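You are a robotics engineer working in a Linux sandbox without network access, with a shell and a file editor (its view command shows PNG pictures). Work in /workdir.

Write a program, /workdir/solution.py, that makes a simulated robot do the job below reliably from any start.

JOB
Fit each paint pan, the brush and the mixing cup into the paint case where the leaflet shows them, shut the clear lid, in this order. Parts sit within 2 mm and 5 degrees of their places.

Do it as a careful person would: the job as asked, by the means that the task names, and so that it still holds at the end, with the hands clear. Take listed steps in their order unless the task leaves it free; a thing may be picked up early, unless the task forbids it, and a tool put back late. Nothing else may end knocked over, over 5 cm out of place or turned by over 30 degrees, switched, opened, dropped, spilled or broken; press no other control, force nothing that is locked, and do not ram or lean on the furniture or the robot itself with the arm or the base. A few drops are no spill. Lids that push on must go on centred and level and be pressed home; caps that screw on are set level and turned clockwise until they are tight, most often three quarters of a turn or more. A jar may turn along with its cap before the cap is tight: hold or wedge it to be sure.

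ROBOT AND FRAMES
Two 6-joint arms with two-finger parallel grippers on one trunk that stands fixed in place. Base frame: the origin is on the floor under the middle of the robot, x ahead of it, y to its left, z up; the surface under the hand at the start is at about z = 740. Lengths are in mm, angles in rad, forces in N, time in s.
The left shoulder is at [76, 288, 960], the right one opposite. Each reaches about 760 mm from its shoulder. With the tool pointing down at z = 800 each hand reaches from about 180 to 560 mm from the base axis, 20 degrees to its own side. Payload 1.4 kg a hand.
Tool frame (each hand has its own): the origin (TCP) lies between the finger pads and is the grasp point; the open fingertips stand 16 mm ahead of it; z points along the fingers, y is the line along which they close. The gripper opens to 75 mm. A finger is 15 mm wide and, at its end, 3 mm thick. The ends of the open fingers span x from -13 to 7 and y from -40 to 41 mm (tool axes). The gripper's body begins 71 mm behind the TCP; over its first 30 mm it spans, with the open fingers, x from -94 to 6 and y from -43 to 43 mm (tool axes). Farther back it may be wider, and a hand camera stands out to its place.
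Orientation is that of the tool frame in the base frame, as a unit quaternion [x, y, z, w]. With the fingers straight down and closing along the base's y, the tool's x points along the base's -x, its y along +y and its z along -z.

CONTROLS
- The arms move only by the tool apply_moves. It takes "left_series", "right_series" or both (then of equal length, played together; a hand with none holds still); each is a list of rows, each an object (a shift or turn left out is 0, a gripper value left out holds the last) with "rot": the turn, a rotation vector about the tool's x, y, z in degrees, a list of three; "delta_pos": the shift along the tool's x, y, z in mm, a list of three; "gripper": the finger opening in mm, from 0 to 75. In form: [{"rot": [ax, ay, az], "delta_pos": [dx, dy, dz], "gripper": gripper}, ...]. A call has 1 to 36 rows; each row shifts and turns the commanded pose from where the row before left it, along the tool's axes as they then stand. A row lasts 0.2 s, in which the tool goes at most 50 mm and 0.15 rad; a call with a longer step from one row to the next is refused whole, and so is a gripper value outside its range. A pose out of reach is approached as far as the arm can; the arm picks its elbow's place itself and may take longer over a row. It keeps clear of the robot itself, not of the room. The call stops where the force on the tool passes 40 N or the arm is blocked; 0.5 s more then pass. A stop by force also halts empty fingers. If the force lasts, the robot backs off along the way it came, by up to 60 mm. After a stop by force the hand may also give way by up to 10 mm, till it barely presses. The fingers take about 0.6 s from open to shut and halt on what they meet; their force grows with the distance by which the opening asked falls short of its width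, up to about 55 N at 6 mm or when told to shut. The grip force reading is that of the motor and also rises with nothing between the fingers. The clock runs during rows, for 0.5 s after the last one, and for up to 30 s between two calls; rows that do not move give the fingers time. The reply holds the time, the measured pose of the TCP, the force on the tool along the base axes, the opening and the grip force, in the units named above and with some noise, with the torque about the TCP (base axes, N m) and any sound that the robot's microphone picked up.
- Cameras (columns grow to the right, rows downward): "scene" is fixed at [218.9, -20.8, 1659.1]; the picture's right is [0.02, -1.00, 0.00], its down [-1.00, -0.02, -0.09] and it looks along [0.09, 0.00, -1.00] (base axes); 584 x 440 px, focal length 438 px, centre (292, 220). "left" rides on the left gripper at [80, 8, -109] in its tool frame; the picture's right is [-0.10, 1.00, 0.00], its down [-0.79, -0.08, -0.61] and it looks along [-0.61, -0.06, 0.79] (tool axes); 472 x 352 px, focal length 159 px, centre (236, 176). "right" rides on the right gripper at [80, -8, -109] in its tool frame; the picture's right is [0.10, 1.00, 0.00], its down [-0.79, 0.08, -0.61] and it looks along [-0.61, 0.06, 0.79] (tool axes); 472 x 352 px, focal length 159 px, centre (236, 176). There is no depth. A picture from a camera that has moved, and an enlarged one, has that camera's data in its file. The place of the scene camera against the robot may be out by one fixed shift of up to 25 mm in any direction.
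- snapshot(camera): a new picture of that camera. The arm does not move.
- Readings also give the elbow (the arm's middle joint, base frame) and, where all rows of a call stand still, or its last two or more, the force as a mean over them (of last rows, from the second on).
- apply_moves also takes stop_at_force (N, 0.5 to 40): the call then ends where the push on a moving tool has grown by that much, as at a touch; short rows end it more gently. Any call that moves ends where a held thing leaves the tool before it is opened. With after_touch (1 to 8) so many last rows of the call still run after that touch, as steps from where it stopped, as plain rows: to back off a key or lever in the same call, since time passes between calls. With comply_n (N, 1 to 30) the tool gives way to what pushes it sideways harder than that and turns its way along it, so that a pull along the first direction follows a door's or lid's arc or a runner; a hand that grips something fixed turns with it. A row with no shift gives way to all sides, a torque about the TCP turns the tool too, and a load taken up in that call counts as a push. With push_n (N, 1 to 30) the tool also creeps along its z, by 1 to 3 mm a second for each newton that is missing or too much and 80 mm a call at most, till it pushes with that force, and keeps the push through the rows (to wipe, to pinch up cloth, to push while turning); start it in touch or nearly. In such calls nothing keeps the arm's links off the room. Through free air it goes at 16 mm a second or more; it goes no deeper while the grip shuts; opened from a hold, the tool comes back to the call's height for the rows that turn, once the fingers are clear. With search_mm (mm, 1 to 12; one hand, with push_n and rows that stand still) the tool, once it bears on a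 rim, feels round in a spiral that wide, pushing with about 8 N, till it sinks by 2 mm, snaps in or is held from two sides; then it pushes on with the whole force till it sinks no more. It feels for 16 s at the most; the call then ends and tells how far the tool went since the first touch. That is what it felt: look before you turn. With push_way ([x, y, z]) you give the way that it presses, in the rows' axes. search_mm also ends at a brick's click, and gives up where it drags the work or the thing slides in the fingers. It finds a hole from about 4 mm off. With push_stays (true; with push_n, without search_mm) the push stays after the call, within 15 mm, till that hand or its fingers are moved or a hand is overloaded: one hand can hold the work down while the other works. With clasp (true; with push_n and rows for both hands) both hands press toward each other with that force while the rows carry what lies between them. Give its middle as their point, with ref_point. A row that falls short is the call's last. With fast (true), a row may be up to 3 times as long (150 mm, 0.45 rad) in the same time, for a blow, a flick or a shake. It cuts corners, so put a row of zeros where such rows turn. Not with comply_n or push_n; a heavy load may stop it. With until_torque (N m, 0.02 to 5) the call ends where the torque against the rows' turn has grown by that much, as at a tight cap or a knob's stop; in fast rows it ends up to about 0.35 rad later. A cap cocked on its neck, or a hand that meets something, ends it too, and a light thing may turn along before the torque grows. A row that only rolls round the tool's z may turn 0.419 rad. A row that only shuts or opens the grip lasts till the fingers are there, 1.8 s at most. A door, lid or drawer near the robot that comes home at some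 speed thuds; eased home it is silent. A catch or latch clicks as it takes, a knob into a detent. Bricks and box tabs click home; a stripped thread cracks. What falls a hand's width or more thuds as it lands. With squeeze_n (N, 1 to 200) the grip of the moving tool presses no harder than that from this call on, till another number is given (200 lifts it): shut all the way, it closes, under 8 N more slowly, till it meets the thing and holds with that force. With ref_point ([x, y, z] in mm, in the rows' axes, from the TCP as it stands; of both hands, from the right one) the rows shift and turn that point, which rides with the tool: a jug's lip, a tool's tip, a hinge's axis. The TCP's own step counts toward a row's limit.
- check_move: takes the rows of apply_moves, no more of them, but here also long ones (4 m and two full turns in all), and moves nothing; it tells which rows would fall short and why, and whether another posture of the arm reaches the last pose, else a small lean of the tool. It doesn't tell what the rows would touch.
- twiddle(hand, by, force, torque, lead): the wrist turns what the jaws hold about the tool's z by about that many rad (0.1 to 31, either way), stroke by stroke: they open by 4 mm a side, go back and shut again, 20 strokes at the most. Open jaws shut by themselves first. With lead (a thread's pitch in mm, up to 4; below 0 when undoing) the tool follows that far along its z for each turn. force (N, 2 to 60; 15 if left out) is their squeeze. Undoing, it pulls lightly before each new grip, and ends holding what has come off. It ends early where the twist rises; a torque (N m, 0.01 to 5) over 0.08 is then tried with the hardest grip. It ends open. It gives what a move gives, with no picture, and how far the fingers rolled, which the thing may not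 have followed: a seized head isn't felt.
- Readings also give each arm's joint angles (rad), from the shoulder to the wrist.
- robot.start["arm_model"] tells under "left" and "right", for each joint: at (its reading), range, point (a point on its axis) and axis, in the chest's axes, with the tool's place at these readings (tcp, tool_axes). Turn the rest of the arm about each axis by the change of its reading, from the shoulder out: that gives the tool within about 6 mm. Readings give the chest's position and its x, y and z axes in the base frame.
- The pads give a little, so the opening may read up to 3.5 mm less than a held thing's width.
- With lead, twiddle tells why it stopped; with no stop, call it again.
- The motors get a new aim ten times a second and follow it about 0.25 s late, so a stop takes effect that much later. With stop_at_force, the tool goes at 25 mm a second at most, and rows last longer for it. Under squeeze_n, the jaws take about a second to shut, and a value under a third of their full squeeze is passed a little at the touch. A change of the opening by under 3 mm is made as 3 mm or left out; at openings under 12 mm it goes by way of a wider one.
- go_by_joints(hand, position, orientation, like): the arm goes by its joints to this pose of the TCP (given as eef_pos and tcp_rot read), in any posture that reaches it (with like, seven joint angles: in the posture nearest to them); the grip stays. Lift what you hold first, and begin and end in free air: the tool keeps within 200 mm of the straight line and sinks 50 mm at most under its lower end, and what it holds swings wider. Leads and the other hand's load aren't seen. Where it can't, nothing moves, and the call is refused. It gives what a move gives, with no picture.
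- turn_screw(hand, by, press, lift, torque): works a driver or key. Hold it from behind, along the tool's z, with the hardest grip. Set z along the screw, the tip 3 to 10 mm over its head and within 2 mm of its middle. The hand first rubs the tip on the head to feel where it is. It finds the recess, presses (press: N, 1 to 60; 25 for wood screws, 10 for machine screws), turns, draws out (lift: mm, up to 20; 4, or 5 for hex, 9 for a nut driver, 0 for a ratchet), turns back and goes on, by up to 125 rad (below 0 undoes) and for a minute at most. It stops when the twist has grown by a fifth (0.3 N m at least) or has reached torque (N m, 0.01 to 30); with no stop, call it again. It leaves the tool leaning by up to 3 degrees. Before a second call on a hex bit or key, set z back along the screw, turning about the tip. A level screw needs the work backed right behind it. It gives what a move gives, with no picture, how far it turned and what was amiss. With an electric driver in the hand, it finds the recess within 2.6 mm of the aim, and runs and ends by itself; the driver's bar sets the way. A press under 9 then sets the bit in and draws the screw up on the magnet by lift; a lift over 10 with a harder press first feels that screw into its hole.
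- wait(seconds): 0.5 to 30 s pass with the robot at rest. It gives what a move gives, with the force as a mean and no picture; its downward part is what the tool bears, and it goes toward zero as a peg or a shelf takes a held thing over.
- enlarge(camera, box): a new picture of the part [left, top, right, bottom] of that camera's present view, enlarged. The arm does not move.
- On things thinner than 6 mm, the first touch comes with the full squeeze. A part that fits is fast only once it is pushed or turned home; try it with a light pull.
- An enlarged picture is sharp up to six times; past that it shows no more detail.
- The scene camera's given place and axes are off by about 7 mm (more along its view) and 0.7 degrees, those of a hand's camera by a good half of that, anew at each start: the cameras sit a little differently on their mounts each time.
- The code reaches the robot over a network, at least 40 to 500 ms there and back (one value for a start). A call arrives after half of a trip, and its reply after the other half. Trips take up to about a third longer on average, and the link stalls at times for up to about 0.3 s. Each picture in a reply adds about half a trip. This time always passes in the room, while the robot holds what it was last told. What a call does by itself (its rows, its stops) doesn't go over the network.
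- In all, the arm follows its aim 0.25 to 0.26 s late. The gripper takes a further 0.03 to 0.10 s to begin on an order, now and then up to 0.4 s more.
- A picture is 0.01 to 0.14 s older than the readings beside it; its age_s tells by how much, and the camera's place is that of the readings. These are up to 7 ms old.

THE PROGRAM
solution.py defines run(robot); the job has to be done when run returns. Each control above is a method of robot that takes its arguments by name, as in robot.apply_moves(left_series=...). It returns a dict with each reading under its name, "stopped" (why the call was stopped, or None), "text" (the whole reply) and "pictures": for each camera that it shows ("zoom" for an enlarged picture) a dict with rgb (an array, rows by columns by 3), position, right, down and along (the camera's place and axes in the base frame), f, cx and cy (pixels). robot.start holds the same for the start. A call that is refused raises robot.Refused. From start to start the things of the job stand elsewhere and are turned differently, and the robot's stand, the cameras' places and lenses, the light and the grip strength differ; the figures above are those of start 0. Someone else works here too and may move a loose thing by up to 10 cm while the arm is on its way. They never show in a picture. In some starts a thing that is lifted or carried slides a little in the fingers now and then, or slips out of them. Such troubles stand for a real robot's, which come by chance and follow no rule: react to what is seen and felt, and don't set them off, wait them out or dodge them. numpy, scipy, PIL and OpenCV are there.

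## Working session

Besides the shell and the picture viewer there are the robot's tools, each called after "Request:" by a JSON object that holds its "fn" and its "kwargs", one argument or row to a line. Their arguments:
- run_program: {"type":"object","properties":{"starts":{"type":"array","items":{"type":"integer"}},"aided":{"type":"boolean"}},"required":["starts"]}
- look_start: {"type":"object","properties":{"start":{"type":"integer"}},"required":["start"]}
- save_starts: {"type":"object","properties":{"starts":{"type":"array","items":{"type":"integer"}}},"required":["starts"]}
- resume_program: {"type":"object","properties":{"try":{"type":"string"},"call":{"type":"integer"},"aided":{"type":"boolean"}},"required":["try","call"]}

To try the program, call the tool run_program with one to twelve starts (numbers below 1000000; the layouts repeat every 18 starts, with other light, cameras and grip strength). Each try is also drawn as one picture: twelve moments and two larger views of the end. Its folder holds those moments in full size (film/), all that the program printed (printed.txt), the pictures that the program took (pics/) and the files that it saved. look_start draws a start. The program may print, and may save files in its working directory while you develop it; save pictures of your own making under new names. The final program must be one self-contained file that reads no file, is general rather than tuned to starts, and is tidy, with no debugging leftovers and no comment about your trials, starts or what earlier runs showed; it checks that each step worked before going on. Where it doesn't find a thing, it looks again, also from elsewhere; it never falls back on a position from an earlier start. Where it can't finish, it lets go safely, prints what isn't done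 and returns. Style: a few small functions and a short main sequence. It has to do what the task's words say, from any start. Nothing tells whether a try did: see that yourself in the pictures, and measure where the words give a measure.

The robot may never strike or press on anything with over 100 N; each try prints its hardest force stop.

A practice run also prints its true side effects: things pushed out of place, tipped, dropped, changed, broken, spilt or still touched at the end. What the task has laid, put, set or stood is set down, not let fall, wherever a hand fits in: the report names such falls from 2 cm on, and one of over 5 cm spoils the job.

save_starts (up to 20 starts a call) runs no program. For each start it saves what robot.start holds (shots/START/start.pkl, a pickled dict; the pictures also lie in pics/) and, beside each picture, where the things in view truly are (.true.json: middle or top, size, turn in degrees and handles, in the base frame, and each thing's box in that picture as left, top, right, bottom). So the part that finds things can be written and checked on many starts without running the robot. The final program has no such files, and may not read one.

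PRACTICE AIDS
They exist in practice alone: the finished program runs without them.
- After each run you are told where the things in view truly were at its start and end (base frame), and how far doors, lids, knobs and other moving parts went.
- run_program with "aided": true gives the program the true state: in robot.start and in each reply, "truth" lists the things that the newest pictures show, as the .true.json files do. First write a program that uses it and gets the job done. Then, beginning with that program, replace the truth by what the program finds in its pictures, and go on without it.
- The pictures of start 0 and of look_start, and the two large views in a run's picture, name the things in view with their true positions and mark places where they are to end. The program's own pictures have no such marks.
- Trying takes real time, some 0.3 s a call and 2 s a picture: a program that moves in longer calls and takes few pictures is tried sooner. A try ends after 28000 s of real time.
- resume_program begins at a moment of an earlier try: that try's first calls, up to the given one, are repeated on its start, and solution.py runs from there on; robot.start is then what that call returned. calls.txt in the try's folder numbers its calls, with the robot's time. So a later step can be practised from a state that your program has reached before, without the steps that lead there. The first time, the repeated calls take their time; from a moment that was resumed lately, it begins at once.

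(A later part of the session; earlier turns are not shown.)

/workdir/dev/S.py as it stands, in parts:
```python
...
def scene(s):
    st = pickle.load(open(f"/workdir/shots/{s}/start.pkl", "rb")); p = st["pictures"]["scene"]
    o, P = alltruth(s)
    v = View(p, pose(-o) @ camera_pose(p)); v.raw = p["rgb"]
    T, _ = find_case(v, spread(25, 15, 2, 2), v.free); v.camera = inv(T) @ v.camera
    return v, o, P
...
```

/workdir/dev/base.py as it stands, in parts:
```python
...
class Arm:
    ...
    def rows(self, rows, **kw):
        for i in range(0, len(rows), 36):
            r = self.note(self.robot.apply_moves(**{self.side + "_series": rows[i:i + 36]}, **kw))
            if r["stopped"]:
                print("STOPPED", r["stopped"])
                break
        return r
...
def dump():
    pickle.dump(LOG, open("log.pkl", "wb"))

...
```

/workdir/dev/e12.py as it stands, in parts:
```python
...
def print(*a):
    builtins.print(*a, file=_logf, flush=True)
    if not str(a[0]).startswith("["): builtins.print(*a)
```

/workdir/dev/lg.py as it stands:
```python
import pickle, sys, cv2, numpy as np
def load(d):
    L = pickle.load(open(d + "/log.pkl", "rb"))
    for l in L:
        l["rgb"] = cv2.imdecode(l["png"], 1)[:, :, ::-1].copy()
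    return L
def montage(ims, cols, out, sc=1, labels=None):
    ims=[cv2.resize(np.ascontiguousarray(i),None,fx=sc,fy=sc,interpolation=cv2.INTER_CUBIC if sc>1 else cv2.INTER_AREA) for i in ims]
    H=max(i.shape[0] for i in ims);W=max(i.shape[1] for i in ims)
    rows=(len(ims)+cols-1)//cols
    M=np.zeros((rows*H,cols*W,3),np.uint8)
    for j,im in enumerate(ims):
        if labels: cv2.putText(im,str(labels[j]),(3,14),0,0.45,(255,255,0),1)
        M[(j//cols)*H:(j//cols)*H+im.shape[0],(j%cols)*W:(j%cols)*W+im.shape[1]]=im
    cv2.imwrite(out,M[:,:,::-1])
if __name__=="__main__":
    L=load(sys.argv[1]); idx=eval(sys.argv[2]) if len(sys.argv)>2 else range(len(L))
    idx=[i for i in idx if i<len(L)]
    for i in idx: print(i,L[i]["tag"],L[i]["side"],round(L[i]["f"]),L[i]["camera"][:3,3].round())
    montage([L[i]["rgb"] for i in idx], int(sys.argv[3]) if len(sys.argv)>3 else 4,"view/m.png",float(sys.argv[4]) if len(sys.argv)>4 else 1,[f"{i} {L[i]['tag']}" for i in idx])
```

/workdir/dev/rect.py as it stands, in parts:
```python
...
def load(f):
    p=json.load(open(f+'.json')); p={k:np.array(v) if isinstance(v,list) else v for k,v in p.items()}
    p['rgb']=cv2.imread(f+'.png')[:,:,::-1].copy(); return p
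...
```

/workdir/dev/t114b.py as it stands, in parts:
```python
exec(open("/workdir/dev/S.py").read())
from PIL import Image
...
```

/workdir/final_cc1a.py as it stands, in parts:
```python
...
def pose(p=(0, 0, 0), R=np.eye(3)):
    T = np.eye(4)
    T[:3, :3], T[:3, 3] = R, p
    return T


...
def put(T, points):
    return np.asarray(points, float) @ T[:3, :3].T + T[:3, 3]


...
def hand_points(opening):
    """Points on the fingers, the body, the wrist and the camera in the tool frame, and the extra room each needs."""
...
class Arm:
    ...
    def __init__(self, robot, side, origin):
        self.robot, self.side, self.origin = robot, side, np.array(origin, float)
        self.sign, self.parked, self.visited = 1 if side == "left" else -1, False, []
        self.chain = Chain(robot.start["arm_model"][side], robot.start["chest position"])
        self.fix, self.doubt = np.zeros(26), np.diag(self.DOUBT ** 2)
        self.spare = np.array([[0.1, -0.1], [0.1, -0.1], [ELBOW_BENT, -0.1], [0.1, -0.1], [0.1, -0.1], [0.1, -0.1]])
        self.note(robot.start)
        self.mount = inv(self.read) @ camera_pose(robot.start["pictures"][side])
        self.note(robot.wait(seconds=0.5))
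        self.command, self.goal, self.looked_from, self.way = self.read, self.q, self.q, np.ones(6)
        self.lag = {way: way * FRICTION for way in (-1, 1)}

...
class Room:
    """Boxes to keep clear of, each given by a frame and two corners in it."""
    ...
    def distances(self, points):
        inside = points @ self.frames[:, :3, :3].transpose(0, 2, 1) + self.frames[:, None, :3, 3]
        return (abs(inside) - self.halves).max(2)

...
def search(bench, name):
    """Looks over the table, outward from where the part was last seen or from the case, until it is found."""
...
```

```bash
cd /workdir && cp final_cc1a.py solution.py; cat > dev/t_body.py <<'EOF'
exec(open("/workdir/dev/S.py").read())
import re, collections
O=pickle.load(open("/workdir/runs/045_start127/body.pkl","rb"))
st=pickle.load(open("/workdir/shots/127/start.pkl","rb"))
room=Room([(np.eye(4),(-300,-430,812),(163,430,908))])
print(collections.Counter(re.sub(r"-?[\d.]+ (mm|rad)|\[.*?\]","",o[2])[:100] for o in O).most_common(12))
pts,extra=hand_points(76); rows=[]
for side,A,t in O:
    m=re.search(r"short: row 6 \(row 6: the arm would meet the robot's body; short by ([\d.]+) mm",t)
    if m:
        T=pose([-230+float(m[1]),0,0])@A
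        d=room.distances(put(T,pts))[0]-extra; i=d.argmin()
        rows.append((d[i],side,T,pts[i],put(T,pts[i])))
rows.sort(key=lambda r:-r[0])
print(len(rows),np.percentile([r[0] for r in rows],[0,5,25,50,75,95,100]))
for r in rows[:14]+rows[14::14]: print(round(r[0],1),r[1],r[2][:3,3].round(),"z",r[2][:3,2],"x",r[2][:3,0],r[3].round(),r[4].round())
T=pose([223.5,-134.7,779.1],Rotation.from_quat([0.866,0.353,-0.32,0.148]).as_matrix())
p,e=hand_points(48); d=room.distances(put(T,p))[0]-e; print("127:",d.min(),p[d.argmin()],put(T,p[d.argmin()]))
pickle.dump(rows,open("/workdir/dev/body_rows.pkl","wb"))
print([pickle.load(open(f"/workdir/shots/{s}/start.pkl","rb"))["chest position"] for s in (0,1,2,3,17,109,114,127,143)])
EOF
python dev/t_body.py
```

```text
[("left hand would fall short: row 6 (row 6: the arm would meet the robot's body; short by  and ; no cl", 188), ("right hand would fall short: row 6 (row 6: the arm would meet the robot's body; short by  and ; no c", 187), ('every row is in reach', 65)]
375 [-52.53 -35.53 -18.54  -9.51  -4.34   1.02  47.72]
47.7 right [ 236. -297.  880.] z [ 0.13 -0.01 -0.99] x [-0.99  0.11 -0.13] [  7. -62. -62.] [ 214. -358.  941.]
42.6 left [222. 297. 880.] z [ 0.01 -0.   -1.  ] x [-1.    0.08 -0.01] [  7. -62. -62.] [209. 236. 942.]
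26.0 right [ 226. -208.  880.] z [ 0.27  0.05 -0.96] x [-0.95 -0.18 -0.27] [  7.  62. -62.] [ 191. -151.  938.]
26.0 left [235. 209. 880.] z [ 0.25 -0.1  -0.96] x [-0.89  0.35 -0.27] [  7. -62. -62.] [190. 160. 938.]
14.2 right [ 241. -355.  880.] z [ 0.33 -0.3  -0.9 ] x [-0.67  0.6  -0.44] [  6. -58. -54.] [ 180. -378.  925.]
9.8 left [226. 311. 820.] z [ 0.02  0.01 -1.  ] x [-0.92 -0.39 -0.02] [ 105.  -24. -105.] [137. 247. 923.]
7.6 left [273. 271. 880.] z [ 0.48 -0.06 -0.87] x [-0.87  0.1  -0.49] [ 105.  -24. -105.] [128. 264. 921.]
5.8 left [196. 226. 790.] z [-0.46 -0.4  -0.79] x [-0.6  -0.52  0.61] [  6.  50. -24.] [170. 270. 813.]
3.1 right [ 180. -338.  820.] z [-0.12 -0.02 -0.99] x [-0.98 -0.16  0.12] [ 6. 43.  6.] [ 166. -297.  815.]
3.1 left [193. 370. 820.] z [-0.4   0.17 -0.9 ] x [-0.83  0.36  0.44] [  6. -42.  12.] [166. 336. 812.]
2.8 right [ 179. -167.  820.] z [-0.35 -0.02 -0.93] x [-0.93 -0.06  0.36] [ 6. 42. 12.] [ 166. -126.  811.]
2.5 right [ 227. -271.  820.] z [ 0.08  0.02 -1.  ] x [-0.96 -0.28 -0.09] [ 105.  -24. -105.] [ 125. -326.  916.]
2.2 left [200. 108. 790.] z [-0.38 -0.47 -0.8 ] x [-0.5  -0.62  0.6 ] [  6.  50. -24.] [167. 146. 813.]
2.1 right [ 210. -162.  880.] z [ 0.28  0.18 -0.94] x [-0.8  -0.51 -0.33] [  6.  53. -34.] [ 167. -127.  910.]
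2.1 right [ 187. -375.  820.] z [-0.23  0.07 -0.97] x [-0.92  0.3   0.24] [  6. -42.  12.] [ 165. -412.  810.]
-1.0 left [225. 187. 762.] z [-0.05  0.4  -0.92] x [-0.11  0.91  0.4 ] [  7. -62. -62.] [166. 161. 822.]
-1.9 left [229. 383. 762.] z [ 0.01 -0.5  -0.86] x [ 0.02 -0.86  0.5 ] [  7.  62. -95.] [166. 424. 848.]
-2.6 left [255. 356. 762.] z [ 0.03 -0.1  -0.99] x [ 0.31 -0.94  0.11] [-89.  62. -95.] [165. 431. 847.]
-3.5 right [226. -75. 762.] z [-0.   -0.01 -1.  ] x [-0.26 -0.97  0.01] [  7.  62. -95.] [164. -65. 857.]
-4.1 left [224. 294. 762.] z [-0.02 -0.1  -0.99] x [-0.2  -0.97  0.11] [  7.  62. -95.] [164. 310. 857.]
-4.6 right [321. -54. 762.] z [ 0.63 -0.02 -0.77] x [-0.77  0.03 -0.63] [  88.  -24. -140.] [163. -73. 814.]
-5.3 right [ 241. -272.  762.] z [ 0.12  0.6  -0.79] x [0.15 0.78 0.61] [-41. -62. -95.] [ 163. -348.  812.]
-5.9 left [234.  25. 762.] z [-0.46 -0.44 -0.77] x [ 0.55  0.54 -0.63] [-105.  -62.  -62.] [161.  41. 877.]
-6.7 right [ 225. -288.  820.] z [ 0.04 -0.35 -0.93] x [-0.1   0.93 -0.36] [  7. -62. -95.] [ 159. -254.  906.]
-7.3 left [280.  -4. 762.] z [ 0.5  -0.48 -0.72] x [-0.52  0.5  -0.69] [  70.  -24. -140.] [156.  81. 814.]
-8.0 right [177. -71. 790.] z [-0.16  0.03 -0.99] x [-0.97  0.18  0.16] [  70.  -24. -105.] [121. -85. 905.]
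-9.1 right [ 258. -186.  790.] z [ 0.11 -0.36 -0.93] x [ 0.28 -0.88  0.37] [-105.   62.  -95.] [159. -77. 839.]
-10.3 left [212. 288. 820.] z [ 0.18 -0.08 -0.98] x [-0.9   0.38 -0.19] [ 105.  -24. -105.] [ 89. 314. 903.]
-11.3 right [229. -15. 762.] z [ 0.08  0.19 -0.98] x [-0.37 -0.91 -0.2 ] [ 105.   24. -140.] [ 157. -128.  878.]
-13.1 left [ 242. -247.  762.] z [ 0.31 -0.63 -0.72] x [-0.32  0.64 -0.7 ] [  7. -62. -95.] [ 155. -210.  825.]
-14.7 right [279. -53. 762.] z [ 0.09 -0.09 -0.99] x [ 0.69 -0.71  0.13] [-105.   62.  -95.] [153. -13. 842.]
-16.1 right [295.  57. 762.] z [ 0.35 -0.22 -0.91] x [-0.77  0.48 -0.41] [ 105.  -24. -140.] [152. 118. 846.]
-17.0 right [ 193. -215.  880.] z [-0.   -0.03 -1.  ] x [ 0.04  1.   -0.03] [-30. -45.  -7.] [ 146. -243.  888.]
-18.5 right [302.  32. 820.] z [ 0.61 -0.21 -0.77] x [ 0.72 -0.25  0.64] [-105.   62.  -95.] [148.  19. 826.]
-20.4 right [282. -30. 762.] z [ 0.21  0.05 -0.98] x [-0.95 -0.24 -0.21] [ 105.   24. -140.] [148. -39. 876.]
-22.2 right [ 300. -174.  790.] z [ 0.39  0.09 -0.91] x [-0.89 -0.2  -0.4 ] [ 105.   24. -140.] [ 146. -183.  876.]
-24.9 right [266.  12. 762.] z [ 0.12 -0.01 -0.99] x [-0.99  0.06 -0.12] [ 105.  -24. -140.] [143.  -4. 888.]
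-28.2 left [236. 252. 762.] z [ 0.15 -0.23 -0.96] x [-0.53  0.81 -0.27] [ 105.  -24. -140.] [140. 355. 868.]
-31.6 right [239.  95. 790.] z [ 0.22  0.35 -0.91] x [-0.48 -0.77 -0.42] [ 105.   24. -140.] [136. -22. 873.]
-45.9 left [244. 223. 820.] z [ 0.45 -0.02 -0.89] x [-0.89  0.04 -0.45] [ 105.  -24. -105.] [102. 206. 867.]
127: -6.509879854114986 [-105.  -48.  -62.] [ 160.21 -125.16  893.45]
[[0.2, -0.2, 960.1], [-0.1, -0.0, 960.1], [0.0, 0.0, 960.0], [0.0, 0.1, 960.1], [-0.1, 0.1, 960.1], [0.2, -0.0, 960.1], [0.1, -0.0, 960.1], [-0.1, 0.1, 960.0], [0.0, -0.0, 960.1]]
```

```bash
cd /workdir && ls && wc -l src/*.py && cat src/1_*.py src/2_*.py
```

```text
dev
final_177c.py
final_cc1a.py
final_ef58.py
mk.sh
pics
runs
shots
solution.py
src
src_177c
src_cc1a
start0
view
  142 src/1_geometry.py
  121 src/2_views.py
  259 src/3_things.py
  262 src/4_arm.py
  197 src/5_bench.py
   93 src/6_survey.py
  260 src/7_job.py
  187 src/8_lid.py
 1521 total
"""Fits the paint pans, the brush and the mixing cup into the paint case and shuts its lid.

Places are kept in the case's frame: origin in the middle of its rim, x toward the hinge, z up.
The case is also the target by which each hand camera corrects its arm's readings.
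"""
import contextlib
import functools
import itertools
from typing import Callable, NamedTuple

import cv2
import numpy as np
from scipy.spatial.transform import Rotation

X, Y, Z = np.eye(3)
DEG = np.pi / 180
RANDOM = np.random.default_rng(0)


class Trouble(Exception):
    """A step that did not work."""


# ---------------------------------------------------------------- geometry

def norm(v):
    return float(np.linalg.norm(v))


def cross(a, b):
    return np.array([a[1] * b[2] - a[2] * b[1], a[2] * b[0] - a[0] * b[2], a[0] * b[1] - a[1] * b[0]])


def rot(vector):
    return cv2.Rodrigues(np.asarray(vector, float))[0]


def rotvec(R):
    return Rotation.from_matrix(R).as_rotvec()


def pose(p=(0, 0, 0), R=np.eye(3)):
    T = np.eye(4)
    T[:3, :3], T[:3, 3] = R, p
    return T


def inv(T):
    return pose(-T[:3, :3].T @ T[:3, 3], T[:3, :3].T)


def put(T, points):
    return np.asarray(points, float) @ T[:3, :3].T + T[:3, 3]


def nudge(x):
    """The pose for a shift and a turn, given as six numbers."""
    return pose(x[:3], rot(x[3:6]))


def twist(T):
    return np.r_[T[:3, 3], rotvec(T[:3, :3])]


def spread(shift, height, tilt, yaw):
    """Covariance of a pose from its doubts in mm and degrees."""
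    return np.diag(np.square([shift, shift, height, tilt * DEG, tilt * DEG, yaw * DEG]))


def wrap(angle, period=2 * np.pi):
    return (angle + period / 2) % period - period / 2


def angle_about(axis, a, b):
    return np.arctan2(axis @ cross(a, b), a @ b - (axis @ a) * (axis @ b))


def heading(T):
    return np.arctan2(T[1, 0], T[0, 0])


def level(T, pivot=0.0):
    """The pose set upright about the point at this height on its axis."""
    return pose(put(T, pivot * Z) - pivot * Z, rot(Z * heading(T)))


def grid(xs, ys, zs):
    return np.array(list(itertools.product(xs, ys, zs)), float)


def downward(yaw=0.0, lean=0.0):
    """Tool axes: fingers down, turned by yaw, then leaning about the line along which they close."""
    return rot(Z * yaw) @ rot(-Y * lean) @ np.diag([-1.0, 1.0, -1.0])


class Chain:
    """Kinematics of one arm in the base frame."""
    JOINTS = [0, 1, 3, 4, 5, 6]

    def __init__(self, model, chest):
        self.at = np.array(model["at"])[self.JOINTS]
        self.range = np.array(model["range"])[self.JOINTS]
        self.point = np.array(model["point"])[self.JOINTS] + chest
        self.axis = np.array([np.divide(model["axis"][j], norm(model["axis"][j])) for j in self.JOINTS])
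        self.tool = pose(np.add(model["tcp"], chest), Rotation.from_matrix(np.transpose(model["tool_axes"])).as_matrix())
        self.wrist = self.point[5] + self.axis[5] * ((self.point[4] - self.point[5]) @ self.axis[5])

    def links(self, q):
        turns = (rot(a * d) for a, d in zip(self.axis, q - self.at))
        return list(itertools.accumulate((pose(p - R @ p, R) for p, R in zip(self.point, turns)), np.matmul))

    def forward(self, q):
        return self.links(q)[-1] @ self.tool

    def jacobian(self, q):
        links = self.links(q)
        tcp = put(links[-1], self.tool[:3, 3])
        axes = [L[:3, :3] @ a for L, a in zip(links, self.axis)]
        return np.array([np.r_[cross(a, tcp - put(L, p)), a] for L, a, p in zip(links, axes, self.point)]).T

    def solve(self, T):
        """Joint angles for a tool pose, or None where the arm is too short."""
        a, p, n = self.axis, self.point, self.axis[1]
        M = T @ inv(self.tool)
        wrist = put(M, self.wrist)
        waist = angle_about(a[0], self.wrist - p[0], wrist - p[0])
        back = rot(-a[0] * waist)
        wrist, R = back @ (wrist - p[0]) + p[0], back @ M[:3, :3]
        c, s = n @ a[5], n @ cross(a[4], a[5])
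        swing = np.sign(s) * np.arcsin(np.clip(n @ R @ a[5] / np.hypot(c, s), -1, 1)) - np.arctan(c / s)
        pitch = angle_about(n, rot(a[4] * swing) @ a[5], R @ a[5])
        span = wrist - rot(n * pitch) @ (self.wrist - p[3]) - p[1]
        upper, fore = p[2] - p[1], p[3] - p[2]
        cosine = (span @ span - upper @ upper - fore @ fore) / (2 * norm(upper) * norm(fore))
        if abs(cosine) >= 1:
            return None
        bend = angle_about(n, upper, fore)
        elbow = np.sign(bend) * np.arccos(cosine) - bend
        shoulder = angle_about(n, upper + rot(n * elbow) @ fore, span)
        roll = angle_about(a[5], a[4], (rot(n * pitch) @ rot(a[4] * swing)).T @ R @ a[4])
        middle = self.range.mean(1)
        return middle + wrap(self.at + [waist, shoulder, elbow, pitch - shoulder - elbow, swing, roll] - middle)


# ---------------------------------------------------------------- pictures

def edge(a, b, dark, step=2.0, trim=1.5):
    """Rows of point, direction and way to the dark side along a straight edge."""
    a, d = np.array(a, float), np.subtract(b, a)
    shares = np.linspace(trim, norm(d) - trim, max(2, int(norm(d) / step))) / norm(d)
    return np.array([[a + s * d, d / norm(d), dark] for s in shares])


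def frame(x0, x1, y0, y1, z, sign, step=2.0):
    """Edges of a level rectangle that is bright inside (sign 1) or outside (-1)."""
    return np.concatenate([edge((x, y0, z), (x, y1, z), s * sign * X, step) for x, s in ((x0, -1), (x1, 1))]
                          + [edge((x0, y, z), (x1, y, z), s * sign * Y, step) for y, s in ((y0, -1), (y1, 1))])


def ring(centre, radius, sign, n=48):
    angles = np.arange(n) * 2 * np.pi / n
    out = np.column_stack([np.cos(angles), np.sin(angles), np.zeros(n)])
    return np.stack([centre + radius * out, np.cross(Z, out), sign * out], 1)


def sample(image, uv, outside=0):
    return cv2.remap(image, uv.astype("f4"), None, cv2.INTER_LINEAR, borderValue=outside)


class View:
    """A picture with its camera's pose, and a mask of what in it is not hidden."""

    def __init__(self, picture, camera):
        self.rgb, self.camera = cv2.GaussianBlur(picture["rgb"].astype("f4"), (0, 0), 0.6), camera
        self.f, self.centre = picture["f"], np.array([picture["cx"], picture["cy"]]) - 0.5
        self.free = np.ones(self.rgb.shape[:2], "f4")
        self.free[:3] = self.free[-3:] = self.free[:, :3] = self.free[:, -3:] = 0
        r, g, b = self.rgb.transpose(2, 0, 1)
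        self.light = (r + g + b + 30) / 200
        self.tone = {"white": self.rgb.min(2), "teal": g + b - 2 * r, "red": 2 * r - g - b,
                     "blue": 2 * (b - r) / self.light, "purple": 2.5 * (np.minimum(r, b) - g) / self.light}

    def pixels(self, points):
        P = put(inv(self.camera), points)
        return self.f * P[..., :2] / np.maximum(P[..., 2:], 1.0) + self.centre

    def scale(self, point):
        return self.f / norm(self.camera[:3, 3] - point)

    def colours(self, points):
        return sample(self.rgb, self.pixels(points).reshape(1, -1, 2)).reshape(np.shape(points))

    def on_plane(self, uv, z):
        rays = np.column_stack([(np.atleast_2d(uv) - self.centre) / self.f, np.ones(len(np.atleast_2d(uv)))])
        rays = rays @ self.camera[:3, :3].T
        return self.camera[:3, 3] + rays * ((z - self.camera[2, 3]) / np.minimum(rays[:, 2:], -1e-3))

    def shows(self, points, free=None):
        return sample(self.free if free is None else free, self.pixels(points)[None])[0] > 0.99

    def without(self, bodies, free=None):
        """The mask less what these convex bodies cover."""
        free = (self.free if free is None else free).copy()
        for points in bodies:
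            ahead = points[put(inv(self.camera), points)[:, 2] > 8]
            if len(ahead) > 2:
                cv2.fillConvexPoly(free, cv2.convexHull(self.pixels(ahead).round().astype("i4")), 0)
        return free

    def steps(self, tone, T, edges, reach, free):
        """For each edge point the picture's normal and how far off the step from bright to dark lies."""
        P = put(T, edges[:, 0])
        uv = self.pixels(P)
        along = self.pixels(P + 0.1 * edges[:, 1] @ T[:3, :3].T) - uv
        along /= np.maximum(np.linalg.norm(along, axis=1), 1e-9)[:, None]
        n = along[:, ::-1] * [1, -1]
        n *= np.sign(((self.pixels(P + 0.1 * edges[:, 2] @ T[:3, :3].T) - uv) * n).sum(1))[:, None]
        ks = np.arange(-int(reach) - 2, int(reach) + 3)
        line = uv[:, None] + ks[None, :, None] * n[:, None]
        profile = sum(sample(self.tone[tone], line + s * along[:, None]) for s in (-1, 0, 1)) / 3
        slope = (profile[:, :-2] - profile[:, 2:]) / 2
        mid = slope[:, 1:-1]
        peak = (mid >= slope[:, :-2]) & (mid >= slope[:, 2:]) & (mid > 4)
        i, k = np.arange(len(P)), np.argmax(peak * mid * np.exp(-(ks[2:-2] / reach) ** 2), 1)
        a, b, c = slope[i, k], slope[i, k + 1], slope[i, k + 2]
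        offset = ks[k + 2] + 0.5 * (a - c) / np.minimum(a - 2 * b + c, -1e-6)
        seen = self.shows(P, free)
        return n[seen], np.where(peak[i, k], offset, 99.0)[seen], edges[seen, 0]

    def fit(self, tone, guess, edges, doubt, reaches, start=None, free=None):
        """Pose at which the edges lie on the picture's, the share of them that do, and its covariance."""
        x = np.r_[np.zeros(6) if start is None else twist(inv(guess) @ start), 0.0]
        prior = np.diag([0, 0, 0, 0, 0, 0, 20.0])
        prior[:6, :6] = np.linalg.inv(doubt)
        for reach in np.maximum(2, reaches):
            T = guess @ nudge(x)
            n, offset, points = self.steps(tone, T, edges(inv(T) @ self.camera[:, 3]), reach, free)
            if len(n) < 16:
                return guess, 0.0, doubt
            uv = self.pixels(put(T, points))
            moved = [self.pixels(put(guess @ nudge(x[:6] + 1e-4 * d), points)) for d in np.eye(6)]
            J = np.column_stack([((m - uv) * n).sum(1) * 1e4 for m in moved] + [np.ones(len(n))])
            offset, step = offset - x[6], np.zeros(7)
            for k in range(2, 7):
                weight = (offset < 50) / (1 + ((offset - J @ step) * k / reach) ** 2)
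                information = (J.T * weight) @ J + prior
                step = np.linalg.solve(information, (J.T * weight) @ offset - prior @ x)
            x = x + step
        return guess @ nudge(x), np.mean(abs(offset - J @ step) < 1.0), np.linalg.inv(information)[:6, :6]

    def likely(self, image, guess, doubt, points, signs, free, n=2500):
        """The poses, best first, at which the picture's values at the points agree most with the signs."""
        xs, signs = RANDOM.multivariate_normal(np.zeros(6), doubt, n), signs - signs.mean()
        for k in range(5):
            turns = Rotation.from_rotvec(xs[:, 3:]).as_matrix()
            uv = self.pixels(put(guess, points @ turns.transpose(0, 2, 1) + xs[:, None, :3]))
            values, seen = sample(image, uv), sample(free, uv)
            values = seen * (values - (values * seen).sum(1, keepdims=True) / (seen.sum(1, keepdims=True) + 1e-6))
            scores = values @ signs / (np.linalg.norm(values, axis=1) + 10) / norm(signs)
            order = np.argsort(-scores)[:n // 25]
            best, xs = xs[order], np.repeat(xs[order], 25, 0)
            xs[np.arange(len(xs)) % 25 > 0] += RANDOM.multivariate_normal(np.zeros(6), doubt / 3 ** (k + 1.5), len(best) * 24)
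        return [guess @ nudge(x) for x in best], scores.max()
```

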